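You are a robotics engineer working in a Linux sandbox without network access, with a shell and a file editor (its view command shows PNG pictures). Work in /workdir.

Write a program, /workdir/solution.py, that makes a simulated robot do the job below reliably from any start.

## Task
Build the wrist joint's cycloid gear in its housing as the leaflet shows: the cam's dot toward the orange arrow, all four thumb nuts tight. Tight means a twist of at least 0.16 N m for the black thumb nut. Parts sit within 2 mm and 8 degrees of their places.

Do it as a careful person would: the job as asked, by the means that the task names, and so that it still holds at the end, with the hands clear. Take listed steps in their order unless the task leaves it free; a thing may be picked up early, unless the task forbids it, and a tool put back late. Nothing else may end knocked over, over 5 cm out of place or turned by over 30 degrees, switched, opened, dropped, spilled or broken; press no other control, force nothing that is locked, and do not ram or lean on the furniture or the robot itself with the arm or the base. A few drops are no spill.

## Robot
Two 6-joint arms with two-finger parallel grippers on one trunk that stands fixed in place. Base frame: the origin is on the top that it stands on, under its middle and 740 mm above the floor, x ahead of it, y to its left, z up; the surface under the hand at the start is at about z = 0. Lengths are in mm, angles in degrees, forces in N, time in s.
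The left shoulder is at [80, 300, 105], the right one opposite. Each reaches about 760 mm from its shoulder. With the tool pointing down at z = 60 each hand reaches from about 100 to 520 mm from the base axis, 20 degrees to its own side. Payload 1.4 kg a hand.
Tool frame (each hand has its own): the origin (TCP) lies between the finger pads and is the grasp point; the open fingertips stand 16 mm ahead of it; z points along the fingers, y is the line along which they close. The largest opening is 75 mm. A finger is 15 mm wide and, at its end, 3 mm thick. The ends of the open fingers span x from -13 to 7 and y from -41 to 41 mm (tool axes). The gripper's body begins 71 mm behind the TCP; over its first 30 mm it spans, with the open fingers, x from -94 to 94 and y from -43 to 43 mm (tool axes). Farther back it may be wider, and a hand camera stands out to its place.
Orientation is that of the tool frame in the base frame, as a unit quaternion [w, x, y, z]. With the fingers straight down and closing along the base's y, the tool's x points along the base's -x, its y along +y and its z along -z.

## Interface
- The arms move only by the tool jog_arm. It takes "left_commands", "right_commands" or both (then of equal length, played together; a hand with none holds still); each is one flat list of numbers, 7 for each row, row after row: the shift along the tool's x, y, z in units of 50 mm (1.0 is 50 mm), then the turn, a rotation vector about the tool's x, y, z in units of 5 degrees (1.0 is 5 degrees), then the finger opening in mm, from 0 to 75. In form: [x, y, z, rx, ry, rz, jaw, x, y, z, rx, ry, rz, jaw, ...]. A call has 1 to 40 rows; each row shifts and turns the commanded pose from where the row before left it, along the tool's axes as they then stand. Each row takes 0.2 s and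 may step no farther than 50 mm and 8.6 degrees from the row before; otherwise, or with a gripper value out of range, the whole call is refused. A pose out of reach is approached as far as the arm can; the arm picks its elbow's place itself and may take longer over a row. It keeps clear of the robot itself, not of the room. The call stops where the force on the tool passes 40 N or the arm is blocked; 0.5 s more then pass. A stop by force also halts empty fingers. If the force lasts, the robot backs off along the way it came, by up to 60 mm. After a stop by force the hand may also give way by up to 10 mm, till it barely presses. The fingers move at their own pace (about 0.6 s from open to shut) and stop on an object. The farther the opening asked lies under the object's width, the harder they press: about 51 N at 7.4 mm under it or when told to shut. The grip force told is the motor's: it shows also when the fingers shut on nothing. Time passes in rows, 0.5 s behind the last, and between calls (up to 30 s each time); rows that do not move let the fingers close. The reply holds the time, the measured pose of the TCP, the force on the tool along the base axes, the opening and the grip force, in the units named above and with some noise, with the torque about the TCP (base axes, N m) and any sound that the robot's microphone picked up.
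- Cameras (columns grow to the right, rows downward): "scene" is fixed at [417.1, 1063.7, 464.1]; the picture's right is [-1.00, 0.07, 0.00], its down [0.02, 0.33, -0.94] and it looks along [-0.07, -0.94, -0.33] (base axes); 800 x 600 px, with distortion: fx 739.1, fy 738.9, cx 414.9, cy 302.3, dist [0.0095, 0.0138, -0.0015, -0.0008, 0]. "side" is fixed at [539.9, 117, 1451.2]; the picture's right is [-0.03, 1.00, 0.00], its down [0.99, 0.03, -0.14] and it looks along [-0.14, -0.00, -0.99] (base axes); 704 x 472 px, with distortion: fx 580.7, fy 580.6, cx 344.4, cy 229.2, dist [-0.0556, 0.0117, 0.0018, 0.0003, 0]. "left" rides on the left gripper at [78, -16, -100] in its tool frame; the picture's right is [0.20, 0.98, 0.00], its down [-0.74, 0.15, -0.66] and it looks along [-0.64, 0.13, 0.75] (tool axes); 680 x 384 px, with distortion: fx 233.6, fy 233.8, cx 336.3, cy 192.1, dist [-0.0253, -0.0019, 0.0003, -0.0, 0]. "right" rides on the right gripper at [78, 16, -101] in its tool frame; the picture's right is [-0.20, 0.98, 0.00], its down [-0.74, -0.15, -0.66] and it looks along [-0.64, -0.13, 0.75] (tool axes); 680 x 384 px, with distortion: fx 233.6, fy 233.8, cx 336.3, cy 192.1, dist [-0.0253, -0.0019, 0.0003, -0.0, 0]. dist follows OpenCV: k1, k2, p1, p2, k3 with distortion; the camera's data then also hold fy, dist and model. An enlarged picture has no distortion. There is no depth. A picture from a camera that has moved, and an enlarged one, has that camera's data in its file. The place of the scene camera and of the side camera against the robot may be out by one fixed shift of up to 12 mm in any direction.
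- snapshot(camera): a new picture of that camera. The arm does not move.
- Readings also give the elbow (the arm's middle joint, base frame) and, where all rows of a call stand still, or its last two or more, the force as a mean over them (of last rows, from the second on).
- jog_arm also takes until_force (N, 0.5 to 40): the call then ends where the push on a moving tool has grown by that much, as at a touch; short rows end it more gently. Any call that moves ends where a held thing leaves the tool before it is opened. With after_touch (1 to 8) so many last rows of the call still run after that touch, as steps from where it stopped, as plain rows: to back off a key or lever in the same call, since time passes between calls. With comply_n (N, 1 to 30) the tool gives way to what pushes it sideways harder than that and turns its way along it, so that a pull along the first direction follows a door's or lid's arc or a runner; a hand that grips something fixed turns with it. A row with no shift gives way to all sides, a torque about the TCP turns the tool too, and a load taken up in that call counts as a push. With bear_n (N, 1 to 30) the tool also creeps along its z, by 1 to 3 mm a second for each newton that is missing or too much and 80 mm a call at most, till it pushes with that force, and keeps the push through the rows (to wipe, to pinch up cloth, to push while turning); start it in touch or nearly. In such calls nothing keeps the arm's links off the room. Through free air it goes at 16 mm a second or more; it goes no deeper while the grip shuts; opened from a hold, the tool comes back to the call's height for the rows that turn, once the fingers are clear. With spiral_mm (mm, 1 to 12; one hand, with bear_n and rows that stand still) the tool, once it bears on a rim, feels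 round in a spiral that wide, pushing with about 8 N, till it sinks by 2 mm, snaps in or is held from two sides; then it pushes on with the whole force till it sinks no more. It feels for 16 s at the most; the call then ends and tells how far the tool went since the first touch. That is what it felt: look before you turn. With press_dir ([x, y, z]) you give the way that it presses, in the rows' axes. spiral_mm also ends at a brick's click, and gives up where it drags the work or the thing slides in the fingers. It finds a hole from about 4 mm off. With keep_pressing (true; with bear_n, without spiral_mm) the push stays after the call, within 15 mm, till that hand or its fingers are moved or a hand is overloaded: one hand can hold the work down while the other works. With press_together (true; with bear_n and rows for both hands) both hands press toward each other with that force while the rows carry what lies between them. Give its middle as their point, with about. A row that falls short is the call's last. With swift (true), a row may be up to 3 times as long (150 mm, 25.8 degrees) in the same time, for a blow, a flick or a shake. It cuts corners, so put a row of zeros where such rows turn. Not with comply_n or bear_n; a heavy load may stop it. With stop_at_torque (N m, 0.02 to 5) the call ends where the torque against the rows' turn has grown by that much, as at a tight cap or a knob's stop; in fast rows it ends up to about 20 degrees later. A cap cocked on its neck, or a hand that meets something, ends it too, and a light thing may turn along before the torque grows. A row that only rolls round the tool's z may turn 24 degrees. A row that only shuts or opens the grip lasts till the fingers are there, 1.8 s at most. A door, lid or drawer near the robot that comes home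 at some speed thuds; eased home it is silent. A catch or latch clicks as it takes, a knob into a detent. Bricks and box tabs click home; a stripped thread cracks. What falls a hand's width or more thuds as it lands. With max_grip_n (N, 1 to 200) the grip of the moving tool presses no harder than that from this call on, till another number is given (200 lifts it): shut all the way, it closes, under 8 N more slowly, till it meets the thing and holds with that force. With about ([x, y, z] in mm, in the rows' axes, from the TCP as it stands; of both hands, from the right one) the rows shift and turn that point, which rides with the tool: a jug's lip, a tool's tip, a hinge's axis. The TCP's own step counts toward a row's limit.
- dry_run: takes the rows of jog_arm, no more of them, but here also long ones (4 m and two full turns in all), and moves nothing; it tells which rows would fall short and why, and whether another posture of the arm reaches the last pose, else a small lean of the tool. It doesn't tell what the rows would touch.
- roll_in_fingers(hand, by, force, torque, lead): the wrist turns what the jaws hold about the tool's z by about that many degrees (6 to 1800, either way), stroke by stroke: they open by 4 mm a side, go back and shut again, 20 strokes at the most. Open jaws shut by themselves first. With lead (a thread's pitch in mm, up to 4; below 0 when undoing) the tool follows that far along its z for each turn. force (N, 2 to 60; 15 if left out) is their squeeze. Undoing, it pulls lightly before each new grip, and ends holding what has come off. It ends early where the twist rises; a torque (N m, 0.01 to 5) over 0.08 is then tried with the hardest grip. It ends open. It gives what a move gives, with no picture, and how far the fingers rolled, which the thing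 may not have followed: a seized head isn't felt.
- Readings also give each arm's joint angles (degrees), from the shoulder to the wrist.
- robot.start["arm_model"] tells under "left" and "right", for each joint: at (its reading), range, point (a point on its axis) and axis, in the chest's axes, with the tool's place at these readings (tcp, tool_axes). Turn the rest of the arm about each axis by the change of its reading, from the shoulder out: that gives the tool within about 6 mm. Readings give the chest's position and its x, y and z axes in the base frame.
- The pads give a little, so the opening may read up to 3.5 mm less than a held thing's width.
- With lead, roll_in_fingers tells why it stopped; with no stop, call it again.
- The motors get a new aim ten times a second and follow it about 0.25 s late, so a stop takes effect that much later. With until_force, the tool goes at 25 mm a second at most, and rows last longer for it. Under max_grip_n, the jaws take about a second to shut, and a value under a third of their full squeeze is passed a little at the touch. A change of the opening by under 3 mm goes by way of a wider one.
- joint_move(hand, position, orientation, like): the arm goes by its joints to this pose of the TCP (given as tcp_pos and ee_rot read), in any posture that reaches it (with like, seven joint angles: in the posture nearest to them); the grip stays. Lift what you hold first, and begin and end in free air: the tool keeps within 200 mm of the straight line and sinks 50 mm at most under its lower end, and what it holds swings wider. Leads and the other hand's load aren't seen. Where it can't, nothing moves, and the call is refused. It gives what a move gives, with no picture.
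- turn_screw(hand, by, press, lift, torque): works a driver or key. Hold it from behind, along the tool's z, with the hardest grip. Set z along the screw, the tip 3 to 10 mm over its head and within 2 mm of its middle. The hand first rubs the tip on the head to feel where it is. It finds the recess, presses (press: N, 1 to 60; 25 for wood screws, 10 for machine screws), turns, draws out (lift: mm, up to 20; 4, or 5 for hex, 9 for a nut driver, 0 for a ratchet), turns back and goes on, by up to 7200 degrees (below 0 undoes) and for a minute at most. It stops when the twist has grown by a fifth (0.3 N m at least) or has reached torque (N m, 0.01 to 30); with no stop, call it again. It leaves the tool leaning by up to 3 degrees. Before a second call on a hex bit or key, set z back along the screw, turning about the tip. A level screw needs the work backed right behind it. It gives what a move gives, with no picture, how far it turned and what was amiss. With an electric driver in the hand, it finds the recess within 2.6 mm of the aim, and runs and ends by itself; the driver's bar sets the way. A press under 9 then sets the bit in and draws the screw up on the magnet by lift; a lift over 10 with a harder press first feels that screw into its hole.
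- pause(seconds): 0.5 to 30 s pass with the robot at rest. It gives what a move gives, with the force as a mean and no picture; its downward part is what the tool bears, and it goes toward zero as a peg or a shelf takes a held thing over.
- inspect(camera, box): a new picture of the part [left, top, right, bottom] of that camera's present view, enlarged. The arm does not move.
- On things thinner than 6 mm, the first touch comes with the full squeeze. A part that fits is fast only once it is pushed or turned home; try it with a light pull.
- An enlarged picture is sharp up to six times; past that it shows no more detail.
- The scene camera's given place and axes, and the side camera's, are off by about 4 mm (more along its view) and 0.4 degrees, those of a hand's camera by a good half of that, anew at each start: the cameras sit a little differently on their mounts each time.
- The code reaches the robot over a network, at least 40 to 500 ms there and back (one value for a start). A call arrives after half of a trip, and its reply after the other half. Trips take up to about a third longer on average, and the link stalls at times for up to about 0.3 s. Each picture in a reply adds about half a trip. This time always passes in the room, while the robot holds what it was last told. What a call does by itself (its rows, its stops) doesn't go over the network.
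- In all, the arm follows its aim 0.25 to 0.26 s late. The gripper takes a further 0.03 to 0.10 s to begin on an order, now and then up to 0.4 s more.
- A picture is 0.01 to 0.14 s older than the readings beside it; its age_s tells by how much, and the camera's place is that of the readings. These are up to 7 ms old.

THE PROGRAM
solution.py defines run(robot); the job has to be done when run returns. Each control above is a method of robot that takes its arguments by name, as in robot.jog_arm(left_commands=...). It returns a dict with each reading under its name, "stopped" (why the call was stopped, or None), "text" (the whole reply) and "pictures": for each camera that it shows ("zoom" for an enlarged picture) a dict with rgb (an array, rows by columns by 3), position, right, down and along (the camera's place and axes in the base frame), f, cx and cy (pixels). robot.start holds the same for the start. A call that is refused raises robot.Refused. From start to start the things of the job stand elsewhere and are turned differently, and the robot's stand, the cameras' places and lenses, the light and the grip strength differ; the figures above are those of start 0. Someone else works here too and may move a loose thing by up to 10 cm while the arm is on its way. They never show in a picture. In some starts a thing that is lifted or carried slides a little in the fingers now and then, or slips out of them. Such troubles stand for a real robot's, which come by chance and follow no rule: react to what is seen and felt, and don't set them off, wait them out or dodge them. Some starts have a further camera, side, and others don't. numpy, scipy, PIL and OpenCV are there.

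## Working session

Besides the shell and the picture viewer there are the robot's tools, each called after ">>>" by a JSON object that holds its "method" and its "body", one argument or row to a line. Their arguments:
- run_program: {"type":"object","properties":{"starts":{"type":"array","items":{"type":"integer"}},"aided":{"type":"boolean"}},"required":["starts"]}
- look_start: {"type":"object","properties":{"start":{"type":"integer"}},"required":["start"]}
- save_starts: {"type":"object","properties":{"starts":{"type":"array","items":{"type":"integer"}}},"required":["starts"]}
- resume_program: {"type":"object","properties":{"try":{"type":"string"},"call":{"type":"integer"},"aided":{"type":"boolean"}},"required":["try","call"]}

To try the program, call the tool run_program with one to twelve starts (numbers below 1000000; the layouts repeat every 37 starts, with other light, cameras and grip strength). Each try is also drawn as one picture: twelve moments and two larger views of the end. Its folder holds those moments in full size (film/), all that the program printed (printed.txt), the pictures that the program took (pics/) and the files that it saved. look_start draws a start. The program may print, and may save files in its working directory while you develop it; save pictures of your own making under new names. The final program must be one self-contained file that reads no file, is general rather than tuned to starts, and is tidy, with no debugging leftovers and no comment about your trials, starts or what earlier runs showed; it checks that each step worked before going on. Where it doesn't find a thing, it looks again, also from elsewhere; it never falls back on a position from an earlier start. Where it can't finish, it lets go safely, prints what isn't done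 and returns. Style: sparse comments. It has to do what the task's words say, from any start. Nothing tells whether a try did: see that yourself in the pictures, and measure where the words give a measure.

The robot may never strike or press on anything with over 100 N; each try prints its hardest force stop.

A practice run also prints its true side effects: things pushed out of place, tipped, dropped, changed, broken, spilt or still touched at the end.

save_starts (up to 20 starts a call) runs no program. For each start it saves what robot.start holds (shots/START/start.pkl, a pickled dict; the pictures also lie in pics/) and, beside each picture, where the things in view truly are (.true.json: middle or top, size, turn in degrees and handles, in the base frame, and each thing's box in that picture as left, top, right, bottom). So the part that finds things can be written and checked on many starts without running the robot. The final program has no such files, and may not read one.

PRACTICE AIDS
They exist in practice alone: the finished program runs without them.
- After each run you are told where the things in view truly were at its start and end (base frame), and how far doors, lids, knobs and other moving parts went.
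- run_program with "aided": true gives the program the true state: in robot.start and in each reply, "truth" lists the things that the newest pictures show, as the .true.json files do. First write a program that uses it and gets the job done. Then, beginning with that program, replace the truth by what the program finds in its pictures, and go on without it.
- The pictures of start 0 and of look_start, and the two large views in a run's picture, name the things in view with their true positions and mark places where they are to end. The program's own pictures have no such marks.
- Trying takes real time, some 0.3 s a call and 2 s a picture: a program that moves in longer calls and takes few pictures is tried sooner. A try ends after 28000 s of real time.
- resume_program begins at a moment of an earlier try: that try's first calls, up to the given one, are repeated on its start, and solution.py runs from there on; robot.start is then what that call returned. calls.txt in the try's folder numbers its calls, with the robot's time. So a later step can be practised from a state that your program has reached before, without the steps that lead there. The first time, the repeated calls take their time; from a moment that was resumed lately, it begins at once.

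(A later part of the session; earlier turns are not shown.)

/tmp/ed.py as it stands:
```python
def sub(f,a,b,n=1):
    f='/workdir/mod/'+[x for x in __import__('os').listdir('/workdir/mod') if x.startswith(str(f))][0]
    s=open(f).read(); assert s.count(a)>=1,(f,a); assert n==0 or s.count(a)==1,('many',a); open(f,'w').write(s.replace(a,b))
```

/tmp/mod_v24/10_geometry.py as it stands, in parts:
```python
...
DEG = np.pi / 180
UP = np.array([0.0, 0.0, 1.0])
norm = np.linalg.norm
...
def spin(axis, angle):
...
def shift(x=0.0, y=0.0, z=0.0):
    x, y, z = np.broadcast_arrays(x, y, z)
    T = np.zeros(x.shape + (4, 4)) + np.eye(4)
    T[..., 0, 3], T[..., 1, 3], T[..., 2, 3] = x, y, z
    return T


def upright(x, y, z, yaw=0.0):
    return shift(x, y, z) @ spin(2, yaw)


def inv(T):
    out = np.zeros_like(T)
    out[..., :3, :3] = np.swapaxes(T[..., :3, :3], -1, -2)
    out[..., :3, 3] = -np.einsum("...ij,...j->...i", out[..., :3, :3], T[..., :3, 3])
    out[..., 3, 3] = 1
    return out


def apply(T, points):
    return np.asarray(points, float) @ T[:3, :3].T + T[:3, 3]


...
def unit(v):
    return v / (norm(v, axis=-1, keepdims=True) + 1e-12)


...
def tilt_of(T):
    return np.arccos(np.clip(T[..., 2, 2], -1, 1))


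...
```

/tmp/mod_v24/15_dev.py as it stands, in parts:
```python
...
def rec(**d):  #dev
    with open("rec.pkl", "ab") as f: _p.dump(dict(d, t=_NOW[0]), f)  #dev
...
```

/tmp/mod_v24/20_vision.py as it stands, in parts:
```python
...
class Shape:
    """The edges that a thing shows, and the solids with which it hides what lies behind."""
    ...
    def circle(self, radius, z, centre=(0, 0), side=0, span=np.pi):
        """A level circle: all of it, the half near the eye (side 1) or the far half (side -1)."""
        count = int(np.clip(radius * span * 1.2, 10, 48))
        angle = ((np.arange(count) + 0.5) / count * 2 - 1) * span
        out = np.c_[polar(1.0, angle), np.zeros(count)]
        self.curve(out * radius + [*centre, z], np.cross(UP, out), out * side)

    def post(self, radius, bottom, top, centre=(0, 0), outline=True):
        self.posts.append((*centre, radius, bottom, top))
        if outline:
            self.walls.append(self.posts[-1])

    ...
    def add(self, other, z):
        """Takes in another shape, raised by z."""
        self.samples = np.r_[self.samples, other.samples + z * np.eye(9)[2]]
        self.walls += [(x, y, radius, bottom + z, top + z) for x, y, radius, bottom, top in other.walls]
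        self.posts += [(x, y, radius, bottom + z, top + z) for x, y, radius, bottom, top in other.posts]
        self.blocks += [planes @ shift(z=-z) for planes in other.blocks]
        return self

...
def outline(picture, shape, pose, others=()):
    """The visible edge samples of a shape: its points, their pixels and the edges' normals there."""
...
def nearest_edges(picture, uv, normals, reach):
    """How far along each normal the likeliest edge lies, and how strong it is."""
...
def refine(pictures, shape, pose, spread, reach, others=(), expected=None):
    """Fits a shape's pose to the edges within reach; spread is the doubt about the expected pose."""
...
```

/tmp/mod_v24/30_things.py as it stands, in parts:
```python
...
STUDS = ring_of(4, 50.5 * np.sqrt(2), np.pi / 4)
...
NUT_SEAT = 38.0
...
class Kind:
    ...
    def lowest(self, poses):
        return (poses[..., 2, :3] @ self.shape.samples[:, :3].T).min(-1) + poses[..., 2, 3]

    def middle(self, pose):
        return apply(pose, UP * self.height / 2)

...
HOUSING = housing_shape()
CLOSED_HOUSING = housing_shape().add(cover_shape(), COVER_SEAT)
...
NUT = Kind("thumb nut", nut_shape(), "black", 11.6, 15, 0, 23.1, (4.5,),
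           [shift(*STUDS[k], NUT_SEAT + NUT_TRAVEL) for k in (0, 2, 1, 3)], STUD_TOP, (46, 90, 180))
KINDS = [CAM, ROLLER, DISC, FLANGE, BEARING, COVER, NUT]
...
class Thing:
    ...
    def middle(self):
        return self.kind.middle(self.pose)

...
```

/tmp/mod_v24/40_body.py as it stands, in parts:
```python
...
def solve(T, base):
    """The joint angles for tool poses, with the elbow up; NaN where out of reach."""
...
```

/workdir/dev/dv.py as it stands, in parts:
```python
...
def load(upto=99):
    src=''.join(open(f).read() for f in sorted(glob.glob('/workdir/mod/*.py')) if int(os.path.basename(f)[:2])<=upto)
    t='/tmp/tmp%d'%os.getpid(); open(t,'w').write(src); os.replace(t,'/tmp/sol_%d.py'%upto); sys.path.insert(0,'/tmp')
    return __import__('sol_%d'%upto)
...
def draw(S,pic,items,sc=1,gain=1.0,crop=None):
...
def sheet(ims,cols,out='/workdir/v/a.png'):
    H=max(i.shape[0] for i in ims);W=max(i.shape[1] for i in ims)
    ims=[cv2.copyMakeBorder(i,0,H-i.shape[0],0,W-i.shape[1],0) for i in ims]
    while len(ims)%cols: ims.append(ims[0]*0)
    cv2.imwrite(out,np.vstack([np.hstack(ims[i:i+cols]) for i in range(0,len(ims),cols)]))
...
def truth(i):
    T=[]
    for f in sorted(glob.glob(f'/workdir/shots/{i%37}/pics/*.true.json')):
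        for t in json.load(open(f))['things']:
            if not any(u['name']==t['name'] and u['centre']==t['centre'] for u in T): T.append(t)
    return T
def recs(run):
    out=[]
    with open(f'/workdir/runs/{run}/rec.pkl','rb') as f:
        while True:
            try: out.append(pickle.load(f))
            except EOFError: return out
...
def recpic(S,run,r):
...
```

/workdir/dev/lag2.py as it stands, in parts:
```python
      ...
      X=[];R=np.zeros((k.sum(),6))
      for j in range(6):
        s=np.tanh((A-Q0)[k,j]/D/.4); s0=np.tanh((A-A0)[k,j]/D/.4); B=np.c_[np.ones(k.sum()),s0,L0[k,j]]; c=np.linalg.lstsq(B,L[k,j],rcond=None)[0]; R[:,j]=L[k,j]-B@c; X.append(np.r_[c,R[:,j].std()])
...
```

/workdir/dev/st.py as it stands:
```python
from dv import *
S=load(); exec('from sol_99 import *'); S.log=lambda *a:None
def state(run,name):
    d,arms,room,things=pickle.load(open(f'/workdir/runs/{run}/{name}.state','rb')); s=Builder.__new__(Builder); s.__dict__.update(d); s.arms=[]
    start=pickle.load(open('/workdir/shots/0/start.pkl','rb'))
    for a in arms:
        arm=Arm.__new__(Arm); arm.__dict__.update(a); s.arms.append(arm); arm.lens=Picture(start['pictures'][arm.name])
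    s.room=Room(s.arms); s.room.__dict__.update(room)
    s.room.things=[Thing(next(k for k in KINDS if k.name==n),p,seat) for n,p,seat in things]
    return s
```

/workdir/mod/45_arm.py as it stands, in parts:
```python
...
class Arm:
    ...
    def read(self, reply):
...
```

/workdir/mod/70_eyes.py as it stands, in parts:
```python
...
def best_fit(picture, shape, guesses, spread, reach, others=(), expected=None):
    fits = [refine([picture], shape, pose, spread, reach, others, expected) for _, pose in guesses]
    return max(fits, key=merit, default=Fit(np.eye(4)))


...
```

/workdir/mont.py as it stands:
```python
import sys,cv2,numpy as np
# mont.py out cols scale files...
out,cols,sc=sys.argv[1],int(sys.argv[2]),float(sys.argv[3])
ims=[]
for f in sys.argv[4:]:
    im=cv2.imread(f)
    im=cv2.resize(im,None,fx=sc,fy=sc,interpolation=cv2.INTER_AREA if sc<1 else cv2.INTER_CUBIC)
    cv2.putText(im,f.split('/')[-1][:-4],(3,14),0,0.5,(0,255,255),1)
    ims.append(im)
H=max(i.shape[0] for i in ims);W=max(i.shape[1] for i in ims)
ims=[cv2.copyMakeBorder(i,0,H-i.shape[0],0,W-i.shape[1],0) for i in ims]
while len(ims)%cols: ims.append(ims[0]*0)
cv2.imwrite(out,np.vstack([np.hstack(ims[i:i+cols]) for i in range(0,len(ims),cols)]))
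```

```bash
cd /workdir && grep -E "^ *(39[0-9]|4[0-9][0-9]|5[0-9][0-9])\.[0-9] " runs/025_start92/log.txt | grep -v -E "blob|ident|pulled" | cut -c1-170 | head -40; ls runs/025_start92/ | grep -E "ov_1(3[2-9]|4[0-9]|5)" | tr '\n' ' '; python3 mont.py v/a.png 2 0.8 runs/025_start92/ov_132* runs/025_start92/ov_137* runs/025_start92/ov_138* runs/025_start92/ov_144*
```

```text
 390.0  110     settle [ 1.31 -1.43  1.91] -> [ 0.06 -0.53 -1.39]
 390.0  111   again [-1.13 -0.48  0.1 ]
 393.5  111     steer [-0.52 -0.81 -1.76] -> [ 0.85 -0.28 -1.6 ] lag [-0.23  0.27 -0.24 -0.07 -0.08 -0.54] [1.6 1.4 1. ]
 394.6  111     settle [ 0.38  0.3  -1.14] -> [1.04 0.79 2.27]
 395.8  111     settle [1.04 0.79 2.27] -> [0.59 0.39 1.76]
 396.9  111     settle [0.59 0.39 1.76] -> [-1.01 -0.45 -1.24]
 396.9  111   at [-1.54  0.43 -0.08] lag [-0.24  0.56 -1.38  0.89 -0.04  0.16]
 399.4  111   soft 18.3 0.0
 399.4  111   width 18.3 0.0 [ 0.14 -0.17  0.71]
 402.9  111     steer [-17.84   0.27  34.45] -> [-2.43 -0.88 -4.58] lag [ 0.08  0.49 -1.7   0.79  0.28  0.29] [ 1.7  1.7 -0.1]
 402.9  112 HARD thumb nut 675.88 10.99 10.0
 405.2  114 sight thumb nut right  q [10.   57.07 44.07 29.57 -7.01 -5.18] moved [ 0.    0.   13.26 13.09 -3.93 -0.99] lag [-0.17  0.69 -0.7   0.1   0.02 -0.57]
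 405.2  114 HARD thumb nut 686.57 27.06 12
 410.8  116 sight thumb nut right  q [14.06 58.12 43.84 25.27 12.83 11.06] moved [ 0.    0.   -5.05  4.34  2.72 -2.18] lag [ 0.07  0.74 -0.54 -0.05  0.15 -0.03]
 410.8  116 LOST thumb nut [ 732.83 -169.69    4.39]
 417.6  122 survey right [ 14.01  23.69  67.51  59.2    6.59 -66.71] []
 417.6  123 HARD thumb nut 691.38 inf 10.0
 417.6  128 PULL 49.0 [-83.47 -16.04   0.  ]
 437.3  130 sight thumb nut right  q [ 7.9  57.6  47.79 23.75  1.27 91.94] moved [ 0.    0.    0.04 -1.46 -2.24 -1.57] lag [-0.14  0.75 -0.66  0.11 -0.06 -0.27]
 443.3  130     steer [  0.3   -3.77 -29.61] -> [1.41 1.47 1.66] lag [-0.27  0.58 -0.25  0.21 -0.14 -0.57] [4.7 1.6 0.6]
 444.5  130     settle [-1.44 -1.47 -1.7 ] -> [-0.    0.12  2.69]
 445.7  130     settle [-0.    0.12  2.69] -> [0.31 0.14 4.8 ]
 446.8  130     settle [0.31 0.14 4.8 ] -> [ 2.07 -1.05  5.11]
 446.8  132   hook 131.0 [-1.6   2.32  2.21] [ 7.46 58.54 53.28 18.33  1.07 91.54]
 449.6  132     steer [ 1.16  3.4  -2.12] -> [ 1.99 -1.05  3.53] lag [-0.01  0.15 -0.84  0.56  0.03 -0.13] [ 5.1  0.  -0.3]
 450.8  132     settle [-2.05  1.04 -3.6 ] -> [-0.88  0.33 -1.7 ]
 450.8  133   hook 131.0 [-0.04  1.88 -0.3 ] [ 7.63 58.34 54.48 16.28  1.03 91.67]
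 450.8  133   short [0. 0. 0.]
 453.9  133     settle [-0.35  2.97 -6.37] -> [-0.94  0.13 -4.69]
 455.1  133     settle [-0.94  0.13 -4.69] -> [ 0.04 -0.52 -2.97]
 456.2  133     settle [ 0.04 -0.52 -2.97] -> [-0.47 -0.53 -0.37]
 458.2  133   press [ 0.66  0.25 -3.17] [-1.1 -0.6  1.2] 169
 466.6  135     steer [ 0.  0. 42.] -> [-2.24  0.27 -6.88] lag [-0.04  0.01 -1.02  0.67  0.04 -0.24] [ 0.  -0.2 -0.3]
 466.6  136 HARD thumb nut 682.06 12.29 10.0
 472.9  136 sight thumb nut right  q [14.46 57.45 44.5  25.65 13.99 12.43] moved [ 0.    0.    0.    0.06  1.74 -1.94] lag [ 0.07  0.54 -0.17 -0.38  0.14 -0.45]
 476.2  136     steer [ 12.44   1.62 -28.96] -> [-1.81  0.21  3.26] lag [ 0.    0.95 -1.12  0.21  0.1  -0.5 ] [-1.4  0.2 -0.9]
 477.4  136     settle [ 1.81 -0.22 -3.27] -> [ 0.1   0.09 -1.77]
 478.5  136     settle [ 0.1   0.09 -1.77] -> [-1.24 -0.43 -0.67]
 479.7  136     settle [-1.24 -0.43 -0.67] -> [-0.85  0.33  0.15]
 479.7  138   again [-2.19 -0.4   0.37]
ov_132_thumb_nut_0.jpg ov_133_thumb_nut_46.jpg ov_134_thumb_nut_90.jpg ov_135_thumb_nut_180.jpg ov_136_thumb_nut_0.jpg ov_137_thumb_nut_0.jpg ov_138_thumb_nut_0.jpg ov_139_thumb_nut_46.jpg ov_140_thumb_nut_90.jpg ov_141_thumb_nut_180.jpg ov_142_thumb_nut_0.jpg ov_143_thumb_nut_46.jpg ov_144_thumb_nut_90.jpg ov_145_thumb_nut_180.jpg ov_146_thumb_nut_0.jpg ov_147_thumb_nut_46.jpg ov_148_thumb_nut_90.jpg ov_149_thumb_nut_180.jpg ov_150_cam_0.jpg ov_151_thumb_nut_0.jpg ov_152_thumb_nut_46.jpg ov_153_thumb_nut_90.jpg ov_154_thumb_nut_180.jpg ov_155_cam_0.jpg ov_156_thumb_nut_0.jpg ov_157_cover_0.jpg ov_158_cover_0.jpg ov_159_thumb_nut_0.jpg 
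```

View /workdir/v/a.png

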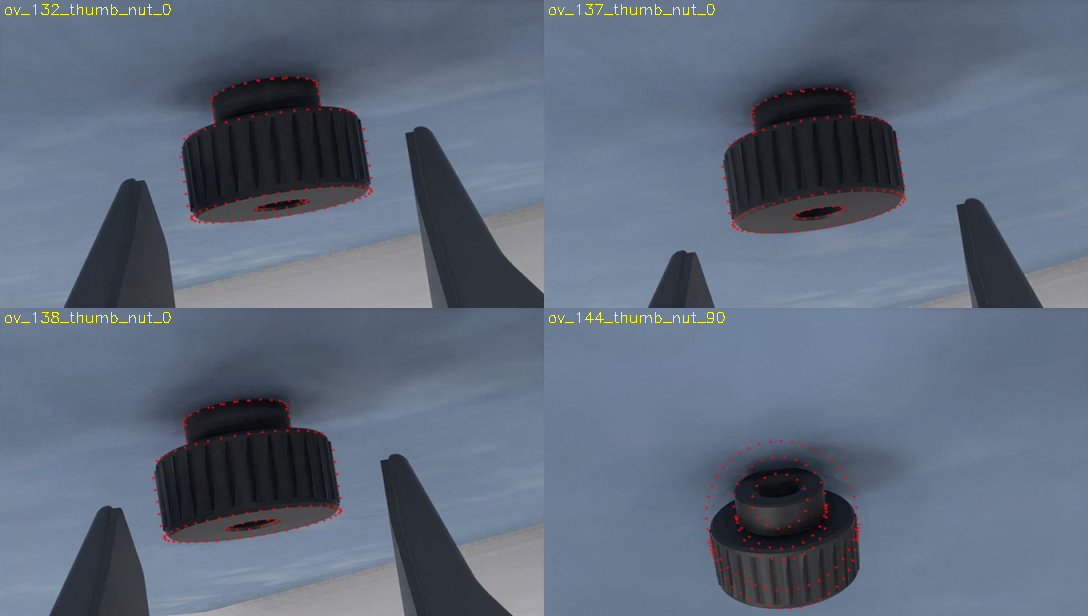

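```bash
cd /workdir && cat dev/dv.py | head -60; sed -n '/^def refine/,/^def scan/p' mod/20_vision.py
```

```text
import glob,json,pickle,sys,os,time
import numpy as np, cv2
def load(upto=99):
    src=''.join(open(f).read() for f in sorted(glob.glob('/workdir/mod/*.py')) if int(os.path.basename(f)[:2])<=upto)
    t='/tmp/tmp%d'%os.getpid(); open(t,'w').write(src); os.replace(t,'/tmp/sol_%d.py'%upto); sys.path.insert(0,'/tmp')
    return __import__('sol_%d'%upto)
np.set_printoptions(precision=2,suppress=True,linewidth=200)
def pdata(base):
    p=json.load(open(base+'.json')); p['rgb']=cv2.imread(base+'.png')[:,:,::-1].copy(); return p
def draw(S,pic,items,sc=1,gain=1.0,crop=None):
    im=cv2.resize(pic.rgb[:,:,::-1],None,fx=sc,fy=sc,interpolation=cv2.INTER_CUBIC)
    if gain!=1: im=(255*(im/255.)**(1/gain)).astype('u1')
    allu=[]
    for it,col in zip(items,[(0,0,255),(0,255,0),(255,0,255),(0,255,255)]*20):
        _,uv,_=S.outline(pic,*it); allu.append(uv)
        for u in uv: cv2.circle(im,tuple(int(x) for x in ((u+.5)*sc-.5)*16),16,col,-1,cv2.LINE_AA,4)
    if crop and len(allu[0]):
        u=allu[0]*sc; c=(u.min(0)+u.max(0))/2; w=np.ptp(u,axis=0).max()*.62
        M=np.array([[crop/2/w,0,crop/2-c[0]*crop/2/w],[0,crop/2/w,crop/2-c[1]*crop/2/w]]); im=cv2.warpAffine(im,M,(crop,crop),flags=cv2.INTER_CUBIC)
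    return im
def sheet(ims,cols,out='/workdir/v/a.png'):
    H=max(i.shape[0] for i in ims);W=max(i.shape[1] for i in ims)
    ims=[cv2.copyMakeBorder(i,0,H-i.shape[0],0,W-i.shape[1],0) for i in ims]
    while len(ims)%cols: ims.append(ims[0]*0)
    cv2.imwrite(out,np.vstack([np.hstack(ims[i:i+cols]) for i in range(0,len(ims),cols)]))
def label(im,s): cv2.putText(im,s,(3,14),0,.5,(0,255,255),1); return im
def truth(i):
    T=[]
    for f in sorted(glob.glob(f'/workdir/shots/{i%37}/pics/*.true.json')):
        for t in json.load(open(f))['things']:
            if not any(u['name']==t['name'] and u['centre']==t['centre'] for u in T): T.append(t)
    return T
def recs(run):
    out=[]
    with open(f'/workdir/runs/{run}/rec.pkl','rb') as f:
        while True:
            try: out.append(pickle.load(f))
            except EOFError: return out
_IDX={}
def recpic(S,run,r):
    import zlib
    if run not in _IDX:
        c=f'/tmp/idx_{run}.pkl'
        if not os.path.exists(c): pickle.dump({zlib.crc32(cv2.imread(f)[::8,::8,::-1].tobytes()):f[:-4] for f in glob.glob(f'/workdir/runs/{run}/pics/*.png')},open(c,'wb'))
        _IDX[run]=pickle.load(open(c,'rb'))
    p=S.Picture(pdata(_IDX[run][r['key']])); p.place=r['place']
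    if r['mount'] is not None: p.hand=(S.hand_shape(r['jaw']),r['mount'])
    return p
def refine(pictures, shape, pose, spread, reach, others=(), expected=None):
    """Fits a shape's pose to the edges within reach; spread is the doubt about the expected pose."""
    expected = pose if expected is None else expected
    prior = np.diag(1 / np.square(spread)) if np.ndim(spread) == 1 else np.linalg.inv(spread)
    fit = Fit(pose, information=np.zeros((6, 6)))
    for width in np.r_[np.geomspace(max(reach, 0.7), 0.5, 5), 0.5]:
        rows, total = [], 0
        for picture in pictures:
            points, uv, normals = outline(picture, shape, fit.pose, others)
            if len(points) == 0:
                continue
            seen = inv(picture.place) @ fit.pose
            C = apply(seen, points)
            pixel = np.median(C[:, 2]) / picture.f
            gap, strength = nearest_edges(picture, uv, normals, max(2.0, width / pixel))
            pull = np.c_[normals, -(normals * C[:, :2]).sum(1) / C[:, 2]] @ seen[:3, :3]
            pull *= (pixel * picture.f / C[:, 2])[:, None]
            rows.append(np.c_[np.cross(points, pull), pull, gap * pixel, np.clip(strength / 3, 0, 1) ** 2,
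                              np.full(len(gap), np.hypot(0.5 * pixel, 0.1))][strength > 0.7])
            total += len(points)
        if sum(map(len, rows)) < 8:
            return Fit(fit.pose, count=total, information=np.zeros((6, 6)))
        rows = np.vstack(rows)
        J, gap, trust, noise = rows[:, :6], rows[:, 6], rows[:, 7], rows[:, 8]
        drift, step = step_of(inv(expected) @ fit.pose), np.zeros(6)
        for _ in range(4):
            weight = trust / (2 * noise) ** 2 / (1 + ((gap - J @ step) / np.maximum(noise, width / 4)) ** 2)
            information = J.T @ (J * weight[:, None])
            step = np.linalg.solve(information + prior, J.T @ (weight * gap) - prior @ drift)
        matched = abs(gap - J @ step) < np.maximum(2 * noise, 0.38)
        fit = Fit(fit.pose @ motion(step), matched.sum() / total, total, information)
    return fit


def scan(picture, shape, poses, span, others=(), size=90.0, keep=1):
```

```bash
cd /workdir && cat > /tmp/t2.py <<'E'
import sys; sys.path.insert(0,'/workdir/dev')
from st import *
run='025_start92'; R={r['n']:r for r in recs(run) if r['what']=='show'}
ims=[]
for n in (129,130,131,132,136,137,138):
    r=R[n]; p=recpic(S,run,r); eye=p.place[:3,3]; ray=unit(NUT.middle(r['pose'])-eye)
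    out=[]
    for d in (0,3,6):
        f=refine([p],NUT.shape,shift(*ray*d)@r['pose'],[.05,.05,.05,20,20,20],0.8)
        out.append((round(f.quality,2),np.round((NUT.middle(f.pose)-NUT.middle(r['pose']))@ray,1),round(tilt_of(f.pose)/DEG,1)))
    f1=refine([p],NUT.shape,r['pose'],[.05,.05,.05,20,20,20],0.8)
    print(n,NUT.middle(r['pose']),'ray',ray,'dist',round(norm(NUT.middle(r['pose'])-eye)),*[tuple(map(float,o)) for o in out],NUT.middle(f1.pose))
    if n in(132,138): ims+= [draw(S,p,[(NUT.shape,r['pose'])],2,1.8,500),draw(S,p,[(NUT.shape,f1.pose)],2,1.8,500)]
sheet(ims,2)
E
python3 /tmp/t2.py
```

```text
129 [ 719.62 -171.46    4.61] ray [ 0.74 -0.43 -0.52] dist 138 (0.97, 0.1, 0.8) (0.97, 0.1, 0.8) (0.97, 0.1, 0.8) [ 719.68 -171.53    4.63]
130 [ 719.13 -170.09    5.25] ray [ 0.92  0.08 -0.38] dist 174 (0.99, 0.5, 1.2) (0.99, 0.5, 1.2) (0.99, 0.5, 1.2) [ 719.6  -170.06    5.11]
131 [ 718.49 -169.78    5.38] ray [ 0.97  0.07 -0.25] dist 154 (0.97, 0.3, 1.6) (0.97, 0.3, 1.6) (0.97, 0.3, 1.6) [ 718.76 -169.78    5.4 ]
132 [ 715.6  -170.02    5.65] ray [ 0.98  0.06 -0.18] dist 143 (0.92, -0.1, 0.1) (0.92, -0.1, 0.1) (0.92, -0.1, 0.1) [ 715.53 -170.03    5.66]
136 [ 722.91 -168.43    5.61] ray [ 0.93 -0.08 -0.37] dist 177 (1.0, 0.4, 1.3) (1.0, 0.4, 1.3) (1.0, 0.4, 1.3) [ 723.32 -168.47    5.49]
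137 [ 721.79 -170.59    6.08] ray [ 0.96 -0.11 -0.24] dist 153 (0.96, 1.7, 1.6) (0.97, 1.7, 1.6) (0.97, 1.7, 1.6) [ 723.46 -170.75    5.63]
138 [ 720.65 -171.07    6.17] ray [ 0.98 -0.11 -0.19] dist 146 (0.91, -0.0, 0.2) (0.91, -0.0, 0.3) (0.91, 0.0, 0.3) [ 720.61 -171.06    6.18]
```

View /workdir/v/a.png

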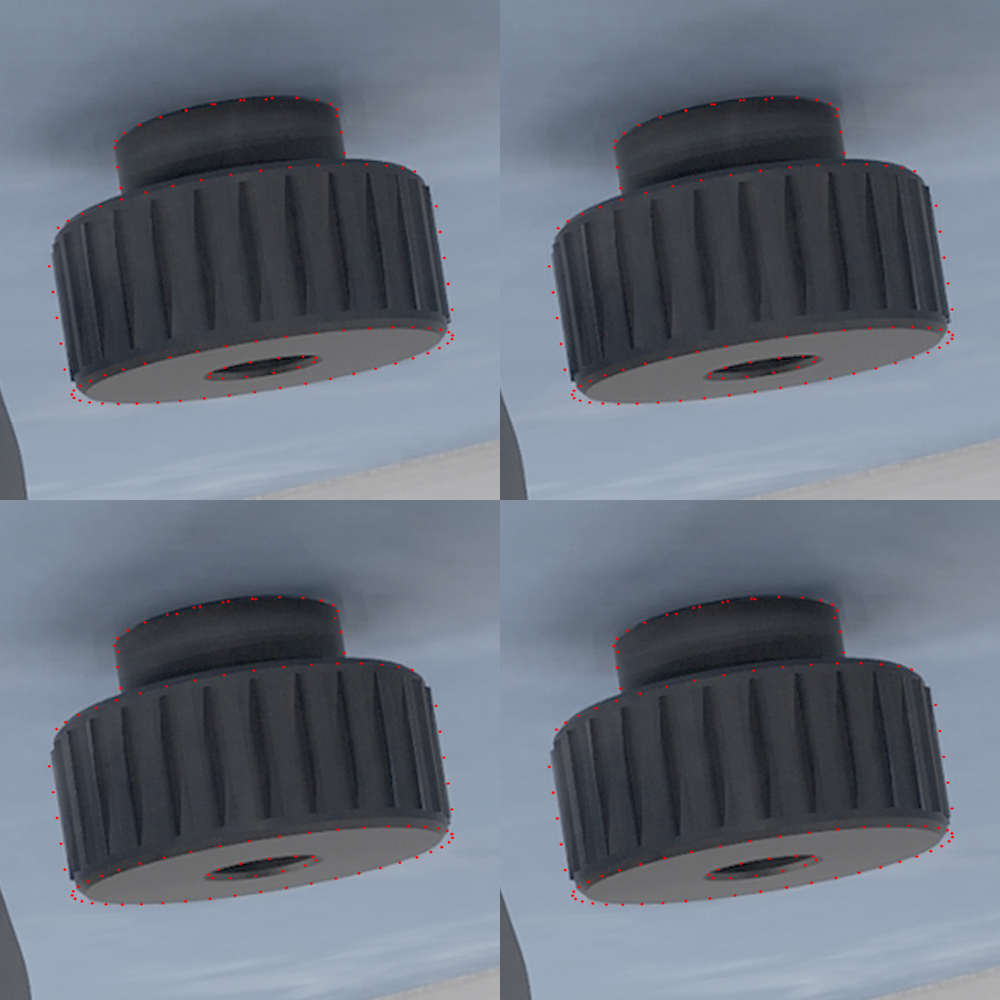

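```bash
cd /workdir && python3 - <<'E'
import sys; sys.path.insert(0,'/workdir/dev')
from dv import *
seen=set()
for t in truth(0)+truth(1):
    if t['name'] not in seen: seen.add(t['name']); print({k:v for k,v in t.items() if k not in('box',)})
E
sed -n '/^class Shape/,/^def /p' mod/20_vision.py; ls /tmp/*.py | tr '\n' ' '
```

```text
{'name': 'eccentric cam', 'centre': [398.0, 217.0, 9.0], 'size': [21.0, 21.0, 18.0], 'yaw': 151.0, 'tilt': 0, 'foot_top_z': [0.0, 18.0]}
{'name': 'bronze roller', 'centre': [437.0, 53.0, 8.0], 'size': [14.0, 14.0, 16.0], 'yaw': 129.0, 'tilt': 0, 'foot_top_z': [0.0, 16.0]}
{'name': 'cycloid disc', 'centre': [265.0, 296.0, 12.0], 'size': [60.0, 60.0, 24.0], 'yaw': 118.0, 'tilt': 0, 'foot_top_z': [0.0, 25.0]}
{'name': 'output flange', 'centre': [90.0, 129.0, 20.0], 'size': [56.0, 56.0, 40.0], 'yaw': 153.0, 'tilt': 0, 'foot_top_z': [0.0, 40.0]}
{'name': 'ball bearing', 'centre': [300.0, -251.0, 5.0], 'size': [36.0, 36.0, 10.0], 'yaw': -135.0, 'tilt': 0, 'foot_top_z': [0.0, 10.0]}
{'name': 'gear cover', 'centre': [257.0, -53.0, 11.0], 'size': [126.0, 126.0, 22.0], 'yaw': -133.0, 'tilt': 0, 'foot_top_z': [0.0, 22.0]}
{'name': 'black thumb nut', 'centre': [81.0, 27.0, 8.0], 'size': [23.0, 23.0, 15.0], 'yaw': -90.0, 'tilt': 0, 'foot_top_z': [0.0, 15.0]}
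class Shape:
    """The edges that a thing shows, and the solids with which it hides what lies behind."""

    def __init__(self):
        self.samples = np.zeros((0, 9))
        self.walls, self.posts, self.blocks = [], [], []

    def curve(self, points, tangents, facing=0.0):
        """Edge samples; with facing they count only where the eye lies to that side of them."""
        rows = np.c_[points, unit(tangents), np.broadcast_to(facing, points.shape)]
        self.samples = np.r_[self.samples, rows]

    def line(self, a, b, spacing=3.0, facing=0.0):
        a, b = np.array(a, float), np.array(b, float)
        count = max(3, int(norm(b - a) / spacing))
        self.curve(a + (b - a) * (np.arange(count)[:, None] + 0.5) / count, np.tile(b - a, (count, 1)), facing)

    def circle(self, radius, z, centre=(0, 0), side=0, span=np.pi):
        """A level circle: all of it, the half near the eye (side 1) or the far half (side -1)."""
        count = int(np.clip(radius * span * 1.2, 10, 48))
        angle = ((np.arange(count) + 0.5) / count * 2 - 1) * span
        out = np.c_[polar(1.0, angle), np.zeros(count)]
        self.curve(out * radius + [*centre, z], np.cross(UP, out), out * side)

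    def post(self, radius, bottom, top, centre=(0, 0), outline=True):
        self.posts.append((*centre, radius, bottom, top))
        if outline:
            self.walls.append(self.posts[-1])

    def plate(self, half, bottom, top):
        self.blocks.append(box_planes([0.3 - half, 0.3 - half, bottom + 0.1], [half - 0.3, half - 0.3, top - 0.1]))
        for k in range(4):
            turn = spin(2, k * np.pi / 2)
            for z, side in ((top, -1), (bottom, 1)):
                self.line(*apply(turn, [[half, 4 - half, z], [half, half - 4, z]]), 4.0, side * turn[:3, 0])

    def add(self, other, z):
        """Takes in another shape, raised by z."""
        self.samples = np.r_[self.samples, other.samples + z * np.eye(9)[2]]
        self.walls += [(x, y, radius, bottom + z, top + z) for x, y, radius, bottom, top in other.walls]
        self.posts += [(x, y, radius, bottom + z, top + z) for x, y, radius, bottom, top in other.posts]
        self.blocks += [planes @ shift(z=-z) for planes in other.blocks]
        return self

    def hides(self, points, eye):
        hidden = behind_posts(points, eye, self.posts) if self.posts else np.zeros(len(points), bool)
        for planes in self.blocks:
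            hidden |= behind_block(points, eye, planes)
        return hidden

    def edges(self, eye):
        rows = self.samples[((eye - self.samples[:, :3]) * self.samples[:, 6:]).sum(1) >= 0]
        points, tangents = [rows[:, :3]], [rows[:, 3:6]]
        for x, y, radius, bottom, top in self.walls:
            toward = eye[:2] - (x, y)
            half = np.arccos(min(1.0, radius / (norm(toward) + 1e-9)))
            z = np.linspace(bottom, top, int(np.clip((top - bottom) / 1.8, 3, 8)) + 2)[1:-1]
            for spot in polar(radius, np.arctan2(toward[1], toward[0]) + np.array([half, -half])) + (x, y):
                points.append(np.c_[np.tile(spot, (len(z), 1)), z])
                tangents.append(np.tile(UP, (len(z), 1)))
        points, tangents = np.vstack(points), np.vstack(tangents)
        shown = ~self.hides(points, eye)
        return points[shown], tangents[shown]


@dataclass
class Fit:
    pose: np.ndarray
    quality: float = 0.0
    count: int = 0
    information: np.ndarray = None


def unhidden(picture, points, others):
/tmp/a.py /tmp/b.py /tmp/c.py /tmp/e.py /tmp/e1.py /tmp/e2.py /tmp/e3.py /tmp/ed.py /tmp/l.py /tmp/mv.py /tmp/p18.py /tmp/q.py /tmp/s5.py /tmp/sol_20.py /tmp/sol_30.py /tmp/sol_45.py /tmp/sol_50.py /tmp/sol_60.py /tmp/sol_70.py /tmp/sol_75.py /tmp/sol_90.py /tmp/sol_99.py /tmp/t.py /tmp/t1.py /tmp/t2.py /tmp/x.py 
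```

```bash
cd /workdir && cat > /tmp/t3.py <<'E'
import sys; sys.path.insert(0,'/workdir/dev')
from st import *
rng=np.random.default_rng(0)
D=[]
for run in ['023_start37','023_start45','023_start46','023_start48','023_start51','023_start64','025_start92','025_start60','025_start106','024_start86','024_start55']:
    R=[r for r in recs(run) if r['what']=='show' and r['kind']=='thumb nut']
    A=[r for r in R if r['name']=='thumb nut_0' and norm(r['pose'][:3,3]-r['place'][:3,3])<190]
    B=[r for r in R if r['name']=='sits']; C=[r for r in R if r['name']=='hold']
    for L,m in ((A,14),(B,14),(C,8)):
        for k in rng.permutation(len(L))[:m]:
            r=L[k]; p=recpic(S,run,r)
            oth=[({'housing':HOUSING,'closed':CLOSED_HOUSING}.get(n) or next(k.shape for k in KINDS if k.name==n),q) for n,q in r['others']]
            f=refine([p],NUT.shape,r['pose'],[.03,.03,.03,8,8,8],0.7,oth)
            if f.quality>0.85 and f.count>45:
                p.cache={}; D.append((run,r,f.pose))
pickle.dump(D,open('/tmp/nutD.pkl','wb')); print(len(D))
el=np.array([np.degrees(np.arcsin(unit(apply(inv(q),r['place'][:3,3])-7*UP)[2])) for _,r,q in D])
for n in ('thumb nut_0','sits','hold'): print(n,np.percentile([e for e,d in zip(el,D) if d[1]['name']==n],[0,10,50,90,100]))
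E
time python3 /tmp/t3.py
```

```text
210
thumb nut_0 [ 9.59 18.74 34.67 54.32 75.98]
sits [20.82 23.96 38.92 51.55 56.93]
hold [-30.94  -8.16  14.47  33.08  35.92]
real	0m20.570s
user	0m19.559s
sys	0m0.974s
```

```bash
cd /workdir && cat > /tmp/t4.py <<'E'
import sys; sys.path.insert(0,'/workdir/dev')
from st import *
D=pickle.load(open('/tmp/nutD.pkl','rb'))
P=dict(Rk=11.74,Rb=6.8,R0=4.05,z0=0.,zb=0.7,zc=5.8,Ru=11.43,zu=5.85,Rt=11.54,H=15.2,Rh=3.3)
def shape(P):
    s=Shape(); s.post(P['Rk'],P['zu']+.5,P['H']-.5); s.posts=[(0,0,min(P['Ru'],P['Rt']),P['zu'],P['H'])]; s.post(P['Rb'],P['zb'],P['zc'])
    for r,z in (('R0','z0'),('Rb','zb'),('Rb','zc'),('Ru','zu'),('Rt','H'),('Rh','H')): s.circle(P[r],P[z])
    return s
names=list(P); pics=[]
for run,r,q in D:
    oth=[({'housing':HOUSING,'closed':CLOSED_HOUSING}.get(n) or next(k.shape for k in KINDS if k.name==n),qq) for n,qq in r['others']]
    pics.append([recpic(S,run,r),r,q,oth])
for it in range(5):
    sh=shape(P); A=np.zeros((len(names),)*2); b=np.zeros(len(names)); Q=[]; lat=[]
    for item in pics:
        p,r,q,oth=item; f=refine([p],sh,q,[.05,.05,.05,8,8,8],0.7,oth); item[2]=q=f.pose; Q.append(f.quality)
        pts,uv,nor=outline(p,sh,q,oth); seen=inv(p.place)@q; C=apply(seen,pts); pix=np.median(C[:,2])/p.f
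        gap,st=nearest_edges(p,uv,nor,max(2,.7/pix)); pull=np.c_[nor,-(nor*C[:,:2]).sum(1)/C[:,2]]@seen[:3,:3]; gap=gap*pix
        rad=norm(pts[:,:2],axis=1); Js=np.zeros((len(pts),len(names)))
        for k,n in enumerate(names):
            Js[:,k]=(abs(rad-P[n])<1e-6)*(pull[:,:2]*pts[:,:2]).sum(1)/rad if n[0]=='R' else (abs(pts[:,2]-P[n])<1e-6)*pull[:,2]
        w=np.clip(st/3,0,1)**2*(st>.7)/(1+(gap/.2)**2); J=np.c_[np.cross(pts,pull),pull]
        Hh=J.T@(J*w[:,None])+np.diag([400,400,400,1e-4,1e-4,1e-4])*.04; K=J.T@(Js*w[:,None]); Hi=np.linalg.inv(Hh)
        A+=Js.T@(Js*w[:,None])-K.T@Hi@K; b+=Js.T@(w*gap)-K.T@Hi@(J.T@(w*gap)); p.cache={}
        if r['name']=='sits':
            h=oth[0][1]; m=apply(inv(h),NUT.middle(q)); e=apply(inv(h),p.place[:3,3]); s=STUDS[norm(STUDS-m[:2],axis=1).argmin()]
            d=(m-e)[:2]; lat.append((np.dot(s-m[:2],unit(d))/norm(d),np.degrees(np.arctan2((e-m)[2],norm(d)))))
    pr=np.full(len(names),3.); pr[[0,4-1]]=1e6; pr[names.index('H')]=3
    st_=np.linalg.solve(A+np.diag(pr),b); lat=np.array(lat)
    print(it,{k:round(float(v),2) for k,v in P.items()},'Q',round(np.mean(Q),3),'scale needed % flat/steep',np.round([100*np.median(lat[lat[:,1]<35,0]),100*np.median(lat[lat[:,1]>=35,0]),100*lat[:,0].std()],2))
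    for k,n in enumerate(names): P[n]+=1.3*st_[k]
pickle.dump(P,open('/tmp/nutP.pkl','wb'))
E
time python3 /tmp/t4.py
```

```text
0 {'Rk': 11.74, 'Rb': 6.8, 'R0': 4.05, 'z0': 0.0, 'zb': 0.7, 'zc': 5.8, 'Ru': 11.43, 'zu': 5.85, 'Rt': 11.54, 'H': 15.2, 'Rh': 3.3} Q 0.963 scale needed % flat/steep [ 0.7  -0.05  0.66]
1 {'Rk': 11.74, 'Rb': 6.87, 'R0': 4.08, 'z0': 0.0, 'zb': 0.58, 'zc': 5.59, 'Ru': 11.41, 'zu': 5.78, 'Rt': 11.5, 'H': 15.09, 'Rh': 3.31} Q 0.962 scale needed % flat/steep [0.65 0.08 0.6 ]
2 {'Rk': 11.74, 'Rb': 6.89, 'R0': 4.14, 'z0': 0.0, 'zb': 0.47, 'zc': 5.41, 'Ru': 11.41, 'zu': 5.67, 'Rt': 11.49, 'H': 14.98, 'Rh': 3.31} Q 0.963 scale needed % flat/steep [0.65 0.08 0.59]
3 {'Rk': 11.74, 'Rb': 6.89, 'R0': 4.16, 'z0': 0.0, 'zb': 0.41, 'zc': 5.21, 'Ru': 11.41, 'zu': 5.61, 'Rt': 11.49, 'H': 14.92, 'Rh': 3.31} Q 0.963 scale needed % flat/steep [0.65 0.1  0.6 ]
4 {'Rk': 11.74, 'Rb': 6.89, 'R0': 4.18, 'z0': 0.0, 'zb': 0.37, 'zc': 4.98, 'Ru': 11.41, 'zu': 5.57, 'Rt': 11.49, 'H': 14.87, 'Rh': 3.31} Q 0.963 scale needed % flat/steep [0.64 0.08 0.6 ]
real	0m51.027s
user	0m48.173s
sys	0m3.038s
```

```bash
cd /workdir && cat > /tmp/t5.py <<'E'
import sys; sys.path.insert(0,'/workdir/dev')
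from st import *
D=pickle.load(open('/tmp/nutD.pkl','rb'))
def shape(P):
    s=Shape(); s.post(P['Rk'],P['zu']+.5,P['H']-.5); s.posts=[(0,0,min(P['Ru'],P['Rt']),P['zu'],P['H'])]; s.post(P['Rb'],P['zb'],P['zb']+5)
    for r,z in (('R0','z0'),('Rb','zb'),('Ru','zu'),('Rt','H'),('Rh','H')): s.circle(P[r],P[z])
    return s
rows=[]
for run,r,q in D:
    oth=[({'housing':HOUSING,'closed':CLOSED_HOUSING}.get(n) or next(k.shape for k in KINDS if k.name==n),qq) for n,qq in r['others']]
    p=recpic(S,run,r); sh=NUT.shape
    pts,uv,nor=outline(p,sh,q,oth); seen=inv(p.place)@q; C=apply(seen,pts); pix=np.median(C[:,2])/p.f
    gap,st=nearest_edges(p,uv,nor,max(2,.7/pix)); pull=np.c_[nor,-(nor*C[:,:2]).sum(1)/C[:,2]]@seen[:3,:3]; gap=gap*pix
    rad=norm(pts[:,:2],axis=1); out=np.sign((pull[:,:2]*pts[:,:2]).sum(1))*gap
    el=np.degrees(np.arcsin(unit(apply(inv(q),p.place[:3,3])-7*UP)[2]))
    k=(abs(rad-11.74)<1e-3)&(st>.7); b=(abs(rad-6.8)<1e-3)&(pts[:,2]>.8)&(pts[:,2]<5.7)&(st>.7)
    if k.sum()>=8: rows.append((el,out[k].mean(),out[b].mean() if b.sum()>3 else np.nan,['thumb nut_0','sits','hold'].index(r['name']),int(run.split('start')[1])))
rows=np.array(rows)
for a,b in ((-40,0),(0,13),(13,20),(20,30),(30,45),(45,80)):
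    m=(rows[:,0]>=a)&(rows[:,0]<b); print(a,b,m.sum(),np.round([rows[m,1].mean(),rows[m,1].std(),np.nanmean(rows[m,2])],2))
for s in np.unique(rows[:,4]): m=rows[:,4]==s; print(s,m.sum(),rows[m,1].mean().round(2),end=' | ')
E
python3 /tmp/t5.py 2>&1 | grep -v -i warn
```

```text
  m=(rows[:,0]>=a)&(rows[:,0]<b); print(a,b,m.sum(),np.round([rows[m,1].mean(),rows[m,1].std(),np.nanmean(rows[m,2])],2))
  ret = ret.dtype.type(ret / rcount)
  ret = _var(a, axis=axis, dtype=dtype, out=out, ddof=ddof,
  arrmean = um.true_divide(arrmean, div, out=arrmean,
  ret = ret.dtype.type(ret / rcount)
  m=(rows[:,0]>=a)&(rows[:,0]<b); print(a,b,m.sum(),np.round([rows[m,1].mean(),rows[m,1].std(),np.nanmean(rows[m,2])],2))
-40 0 0 [nan nan nan]
0 13 2 [-0.28  0.01 -0.03]
13 20 5 [-0.09  0.09   nan]
20 30 39 [-0.02  0.03   nan]
30 45 65 [0.01 0.02  nan]
45 80 57 [0.   0.04  nan]
37.0 18 -0.0 | 45.0 23 0.01 | 46.0 25 -0.02 | 48.0 18 0.01 | 51.0 25 0.01 | 55.0 9 -0.05 | 60.0 5 -0.07 | 64.0 22 -0.01 | 86.0 6 0.01 | 92.0 13 -0.01 | 106.0 4 -0.01 | 
```

```bash
cd /workdir && cat > /tmp/t3b.py <<'E'
import sys; sys.path.insert(0,'/workdir/dev')
from st import *
D=pickle.load(open('/tmp/nutD.pkl','rb')); n0=len(D); rng=np.random.default_rng(0)
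have={(run,r['n']) for run,r,_ in D}
for run in sorted(os.path.basename(d) for d in glob.glob('/workdir/runs/02[1-5]_*')):
    if not os.path.exists(f'/workdir/runs/{run}/rec.pkl'): continue
    R=[r for r in recs(run) if r['what']=='show' and r['name']=='thumb nut_0' and (run,r['n']) not in have]
    R=[r for r in R if norm(r['pose'][:3,3]-r['place'][:3,3])<175 and unit(r['place'][:3,3]-NUT.middle(r['pose']))[2]<0.27]
    for r in R[:8]:
        p=recpic(S,run,r); f=refine([p],NUT.shape,r['pose'],[.03,.03,.03,8,8,8],0.7)
        if f.quality>0.85 and f.count>85: D.append((run,r,f.pose))
print(len(D)-n0); pickle.dump(D,open('/tmp/nutD2.pkl','wb'))
E
python3 /tmp/t3b.py; python3 - <<'E'
s=open('/tmp/t4.py').read()
s=s.replace("nutD.pkl","nutD2.pkl")
s=s.replace("P=dict(Rk=11.74,Rb=6.8,R0=4.05,z0=0.,zb=0.7,zc=5.8,Ru=11.43,zu=5.85,Rt=11.54,H=15.2,Rh=3.3)","P=dict(Rk=11.74,Rb=6.8,R0=6.3,z0=0.,zb=0.5,zc=5.8,Ru=11.3,zu=5.7,Rt=11.2,H=15.45,Rh=3.3)")
s=s.replace("(('R0','z0'),('Rb','zb'),('Rb','zc'),('Ru','zu')","(('R0','z0'),('Rb','zc'),('Ru','zu')")
s=s.replace("J=np.c_[np.cross(pts,pull),pull]\n","J=np.c_[np.cross(pts,pull),pull]\n        el=np.degrees(np.arcsin(unit(apply(inv(q),p.place[:3,3])-7*UP)[2])); wall=abs(rad-P['Rk'])<1e-6; w=w*(3 if el<16 else 1); w[wall]*=1+(gap[wall]/.2)**2\n        if wall.sum()>7: W.append((el,(np.sign((pull[:,:2]*pts[:,:2]).sum(1))*gap)[wall&(st>.7)].mean(),f.quality))\n")
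s=s.replace("Q=[]; lat=[]","Q=[]; lat=[]; W=[]")
s=s.replace("    for k,n in enumerate(names): P[n]+=","    W=np.array(W); print('   wall',[(int(m.sum()),round(float(np.nanmean(W[m,1])),2),round(float(W[m,2].mean()),2)) for a,b in((0,11),(11,16),(16,30),(30,45),(45,90)) for m in [(W[:,0]>=a)&(W[:,0]<b)]])\n    for k,n in enumerate(names): P[n]+=")
s=s.replace("pr[names.index('H')]=3","pr[names.index('zc')]=1e6").replace("range(5)","range(6)")
open('/tmp/t4b.py','w').write(s)
E
python3 /tmp/t4b.py 2>/dev/null
```

```text
19
0 {'Rk': 11.74, 'Rb': 6.8, 'R0': 6.3, 'z0': 0.0, 'zb': 0.5, 'zc': 5.8, 'Ru': 11.3, 'zu': 5.7, 'Rt': 11.2, 'H': 15.45, 'Rh': 3.3} Q 0.955 scale needed % flat/steep [0.39 0.4  0.53]
   wall [(5, 0.04, 0.93), (16, 0.03, 0.93), (42, 0.07, 0.96), (66, 0.02, 0.97), (53, -0.05, 0.97)]
1 {'Rk': 11.74, 'Rb': 6.89, 'R0': 6.47, 'z0': 0.0, 'zb': 0.5, 'zc': 5.8, 'Ru': 11.31, 'zu': 5.35, 'Rt': 11.23, 'H': 15.09, 'Rh': 3.31} Q 0.961 scale needed % flat/steep [0.71 0.4  0.57]
   wall [(6, -0.0, 0.94), (16, -0.0, 0.94), (41, 0.04, 0.97), (66, 0.01, 0.97), (53, -0.04, 0.97)]
2 {'Rk': 11.74, 'Rb': 6.95, 'R0': 6.69, 'z0': 0.0, 'zb': 0.5, 'zc': 5.8, 'Ru': 11.3, 'zu': 5.17, 'Rt': 11.27, 'H': 14.92, 'Rh': 3.31} Q 0.964 scale needed % flat/steep [0.72 0.35 0.6 ]
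   wall [(7, -0.03, 0.93), (15, -0.02, 0.94), (41, 0.03, 0.97), (66, 0.02, 0.97), (53, -0.04, 0.97)]
3 {'Rk': 11.74, 'Rb': 6.95, 'R0': 6.78, 'z0': 0.0, 'zb': 0.5, 'zc': 5.8, 'Ru': 11.28, 'zu': 5.09, 'Rt': 11.29, 'H': 14.87, 'Rh': 3.31} Q 0.966 scale needed % flat/steep [0.62 0.3  0.62]
   wall [(7, -0.03, 0.92), (15, -0.02, 0.94), (42, 0.04, 0.97), (65, 0.03, 0.98), (53, -0.04, 0.97)]
4 {'Rk': 11.74, 'Rb': 6.95, 'R0': 6.82, 'z0': 0.0, 'zb': 0.5, 'zc': 5.8, 'Ru': 11.25, 'zu': 5.04, 'Rt': 11.3, 'H': 14.85, 'Rh': 3.31} Q 0.966 scale needed % flat/steep [0.58 0.27 0.63]
   wall [(7, -0.03, 0.92), (15, -0.02, 0.94), (43, 0.04, 0.97), (65, 0.03, 0.97), (52, -0.04, 0.97)]
5 {'Rk': 11.74, 'Rb': 6.94, 'R0': 6.83, 'z0': 0.0, 'zb': 0.5, 'zc': 5.8, 'Ru': 11.24, 'zu': 5.02, 'Rt': 11.3, 'H': 14.84, 'Rh': 3.31} Q 0.966 scale needed % flat/steep [0.6  0.27 0.63]
   wall [(7, -0.03, 0.92), (15, -0.02, 0.94), (43, 0.04, 0.97), (65, 0.03, 0.97), (52, -0.04, 0.97)]
```

```bash
cd /workdir && python3 - <<'E'
import sys; sys.path.insert(0,'/tmp')
from ed import sub
sub(30,'''    shape.post(11.74, 5.8, 15.2)
    shape.post(6.8, 0.7, 5.8)
    for radius, z in ((4.05, 0), (6.8, 0.7), (6.8, 5.8), (11.43, 5.85), (11.54, 15.2), (3.3, 15.2)):
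''','''    shape.post(11.35, 5.05, 14.92, outline=False)
    shape.walls.append((0, 0, 11.8, 5.5, 14.4))
    shape.post(6.97, 0.3, 5.05)
    for radius, z in ((6.87, 0), (6.97, 5.05), (11.3, 5.05), (11.36, 14.92), (3.33, 14.92)):
''')
E
grep -n -E "NUT_SEAT|NUT_TRAVEL|COVER_SEAT|STUD_TOP|THREAD" mod/30_things.py | head -5; cat > /tmp/t6.py <<'E'
import sys; sys.path.insert(0,'/workdir/dev')
from st import *
for run in ['023_start37','023_start45','023_start46','023_start48','023_start51','023_start64']:
    R=[r for r in recs(run) if r['what']=='show' and r['name']=='sits' and r['kind']=='thumb nut']; by={}
    for r in R:
        h=r['others'][0][1]; by.setdefault(int(norm(STUDS-apply(inv(h),r['pose'][:3,3])[:2],axis=1).argmin()),[]).append(r)
    out=[]
    for s,L in by.items():
        for r in (L[0],L[-1]):
            p=recpic(S,run,r); h=r['others'][0][1]
            oth=[({'housing':HOUSING,'closed':CLOSED_HOUSING}.get(n) or next(k.shape for k in KINDS if k.name==n),qq) for n,qq in r['others']]
            z=(inv(h)@r['pose'])[2,3]; e=h@shift(*STUDS[s],z)
            f=best_fit(p,NUT.shape,[(0,e@shift(z=d)) for d in (0,-1,1)],[0.02,0.02,0.1,0.6,0.6,5],1.2,oth,e)
            out.append('%.1f(%.1f q%.2f)'%((inv(h)@f.pose)[2,3]-NUT_SEAT,z-NUT_SEAT,f.quality))
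    print(run,*out)
# resting tilts of the new shape, centre of mass near 9 mm
t=np.arange(0,181,1.); P=upright(0,0,0,0)@spin(1,t*DEG)@shift(z=-9); h=-NUT.lowest(P); print([int(a) for a,b,c,d in zip(t[1:],h,h[1:],h[2:]) if c<b and c<d])
E
python3 /tmp/t6.py
```

```text
9:STUD_TOP = 50.15
10:COVER_SEAT = 30.0
11:NUT_SEAT = 38.0
12:NUT_TRAVEL = 6.0
13:THREAD_PITCH = 1.0
023_start37 7.4(8.0 q1.00) -0.0(0.5 q0.97) 7.2(8.2 q0.99) -0.6(0.2 q0.98) 6.0(6.7 q0.89) 0.0(0.5 q0.98) 6.7(7.4 q0.89) 0.0(0.6 q0.99)
023_start45 7.2(7.9 q1.00) -0.2(0.3 q0.95) 5.9(6.6 q0.99) -0.1(0.7 q1.00) 7.7(8.1 q0.98) 0.1(0.7 q0.97) 6.0(6.7 q0.97) -0.2(0.6 q0.99)
023_start46 5.5(6.0 q0.98) 0.6(0.6 q0.97) 5.1(5.9 q0.99) 0.2(0.9 q0.96) 11.0(11.9 q0.19) 0.2(0.3 q0.98) 5.3(6.2 q0.99) 0.8(1.6 q0.99)
023_start48 6.2(6.9 q0.98) -0.1(0.1 q1.00) 6.7(7.4 q1.00) 0.2(0.5 q0.99) 6.2(6.7 q0.96) -0.0(0.1 q1.00) 5.7(6.5 q0.99) -0.5(0.1 q0.99)
023_start51 7.0(7.9 q0.96) -0.6(-0.1 q0.98) 6.0(6.5 q0.98) -0.3(0.6 q0.98) 18.5(17.6 q0.37) 0.1(0.7 q0.98) 6.2(6.9 q0.98) 0.2(0.9 q1.00)
023_start64 6.0(6.7 q0.96) 0.2(0.3 q0.99) 3.7(4.1 q0.62) -0.5(0.0 q1.00) 8.1(6.9 q0.16) 0.4(0.5 q0.99) 5.6(6.4 q1.00) -0.6(-0.0 q0.96)
[49, 90]
```

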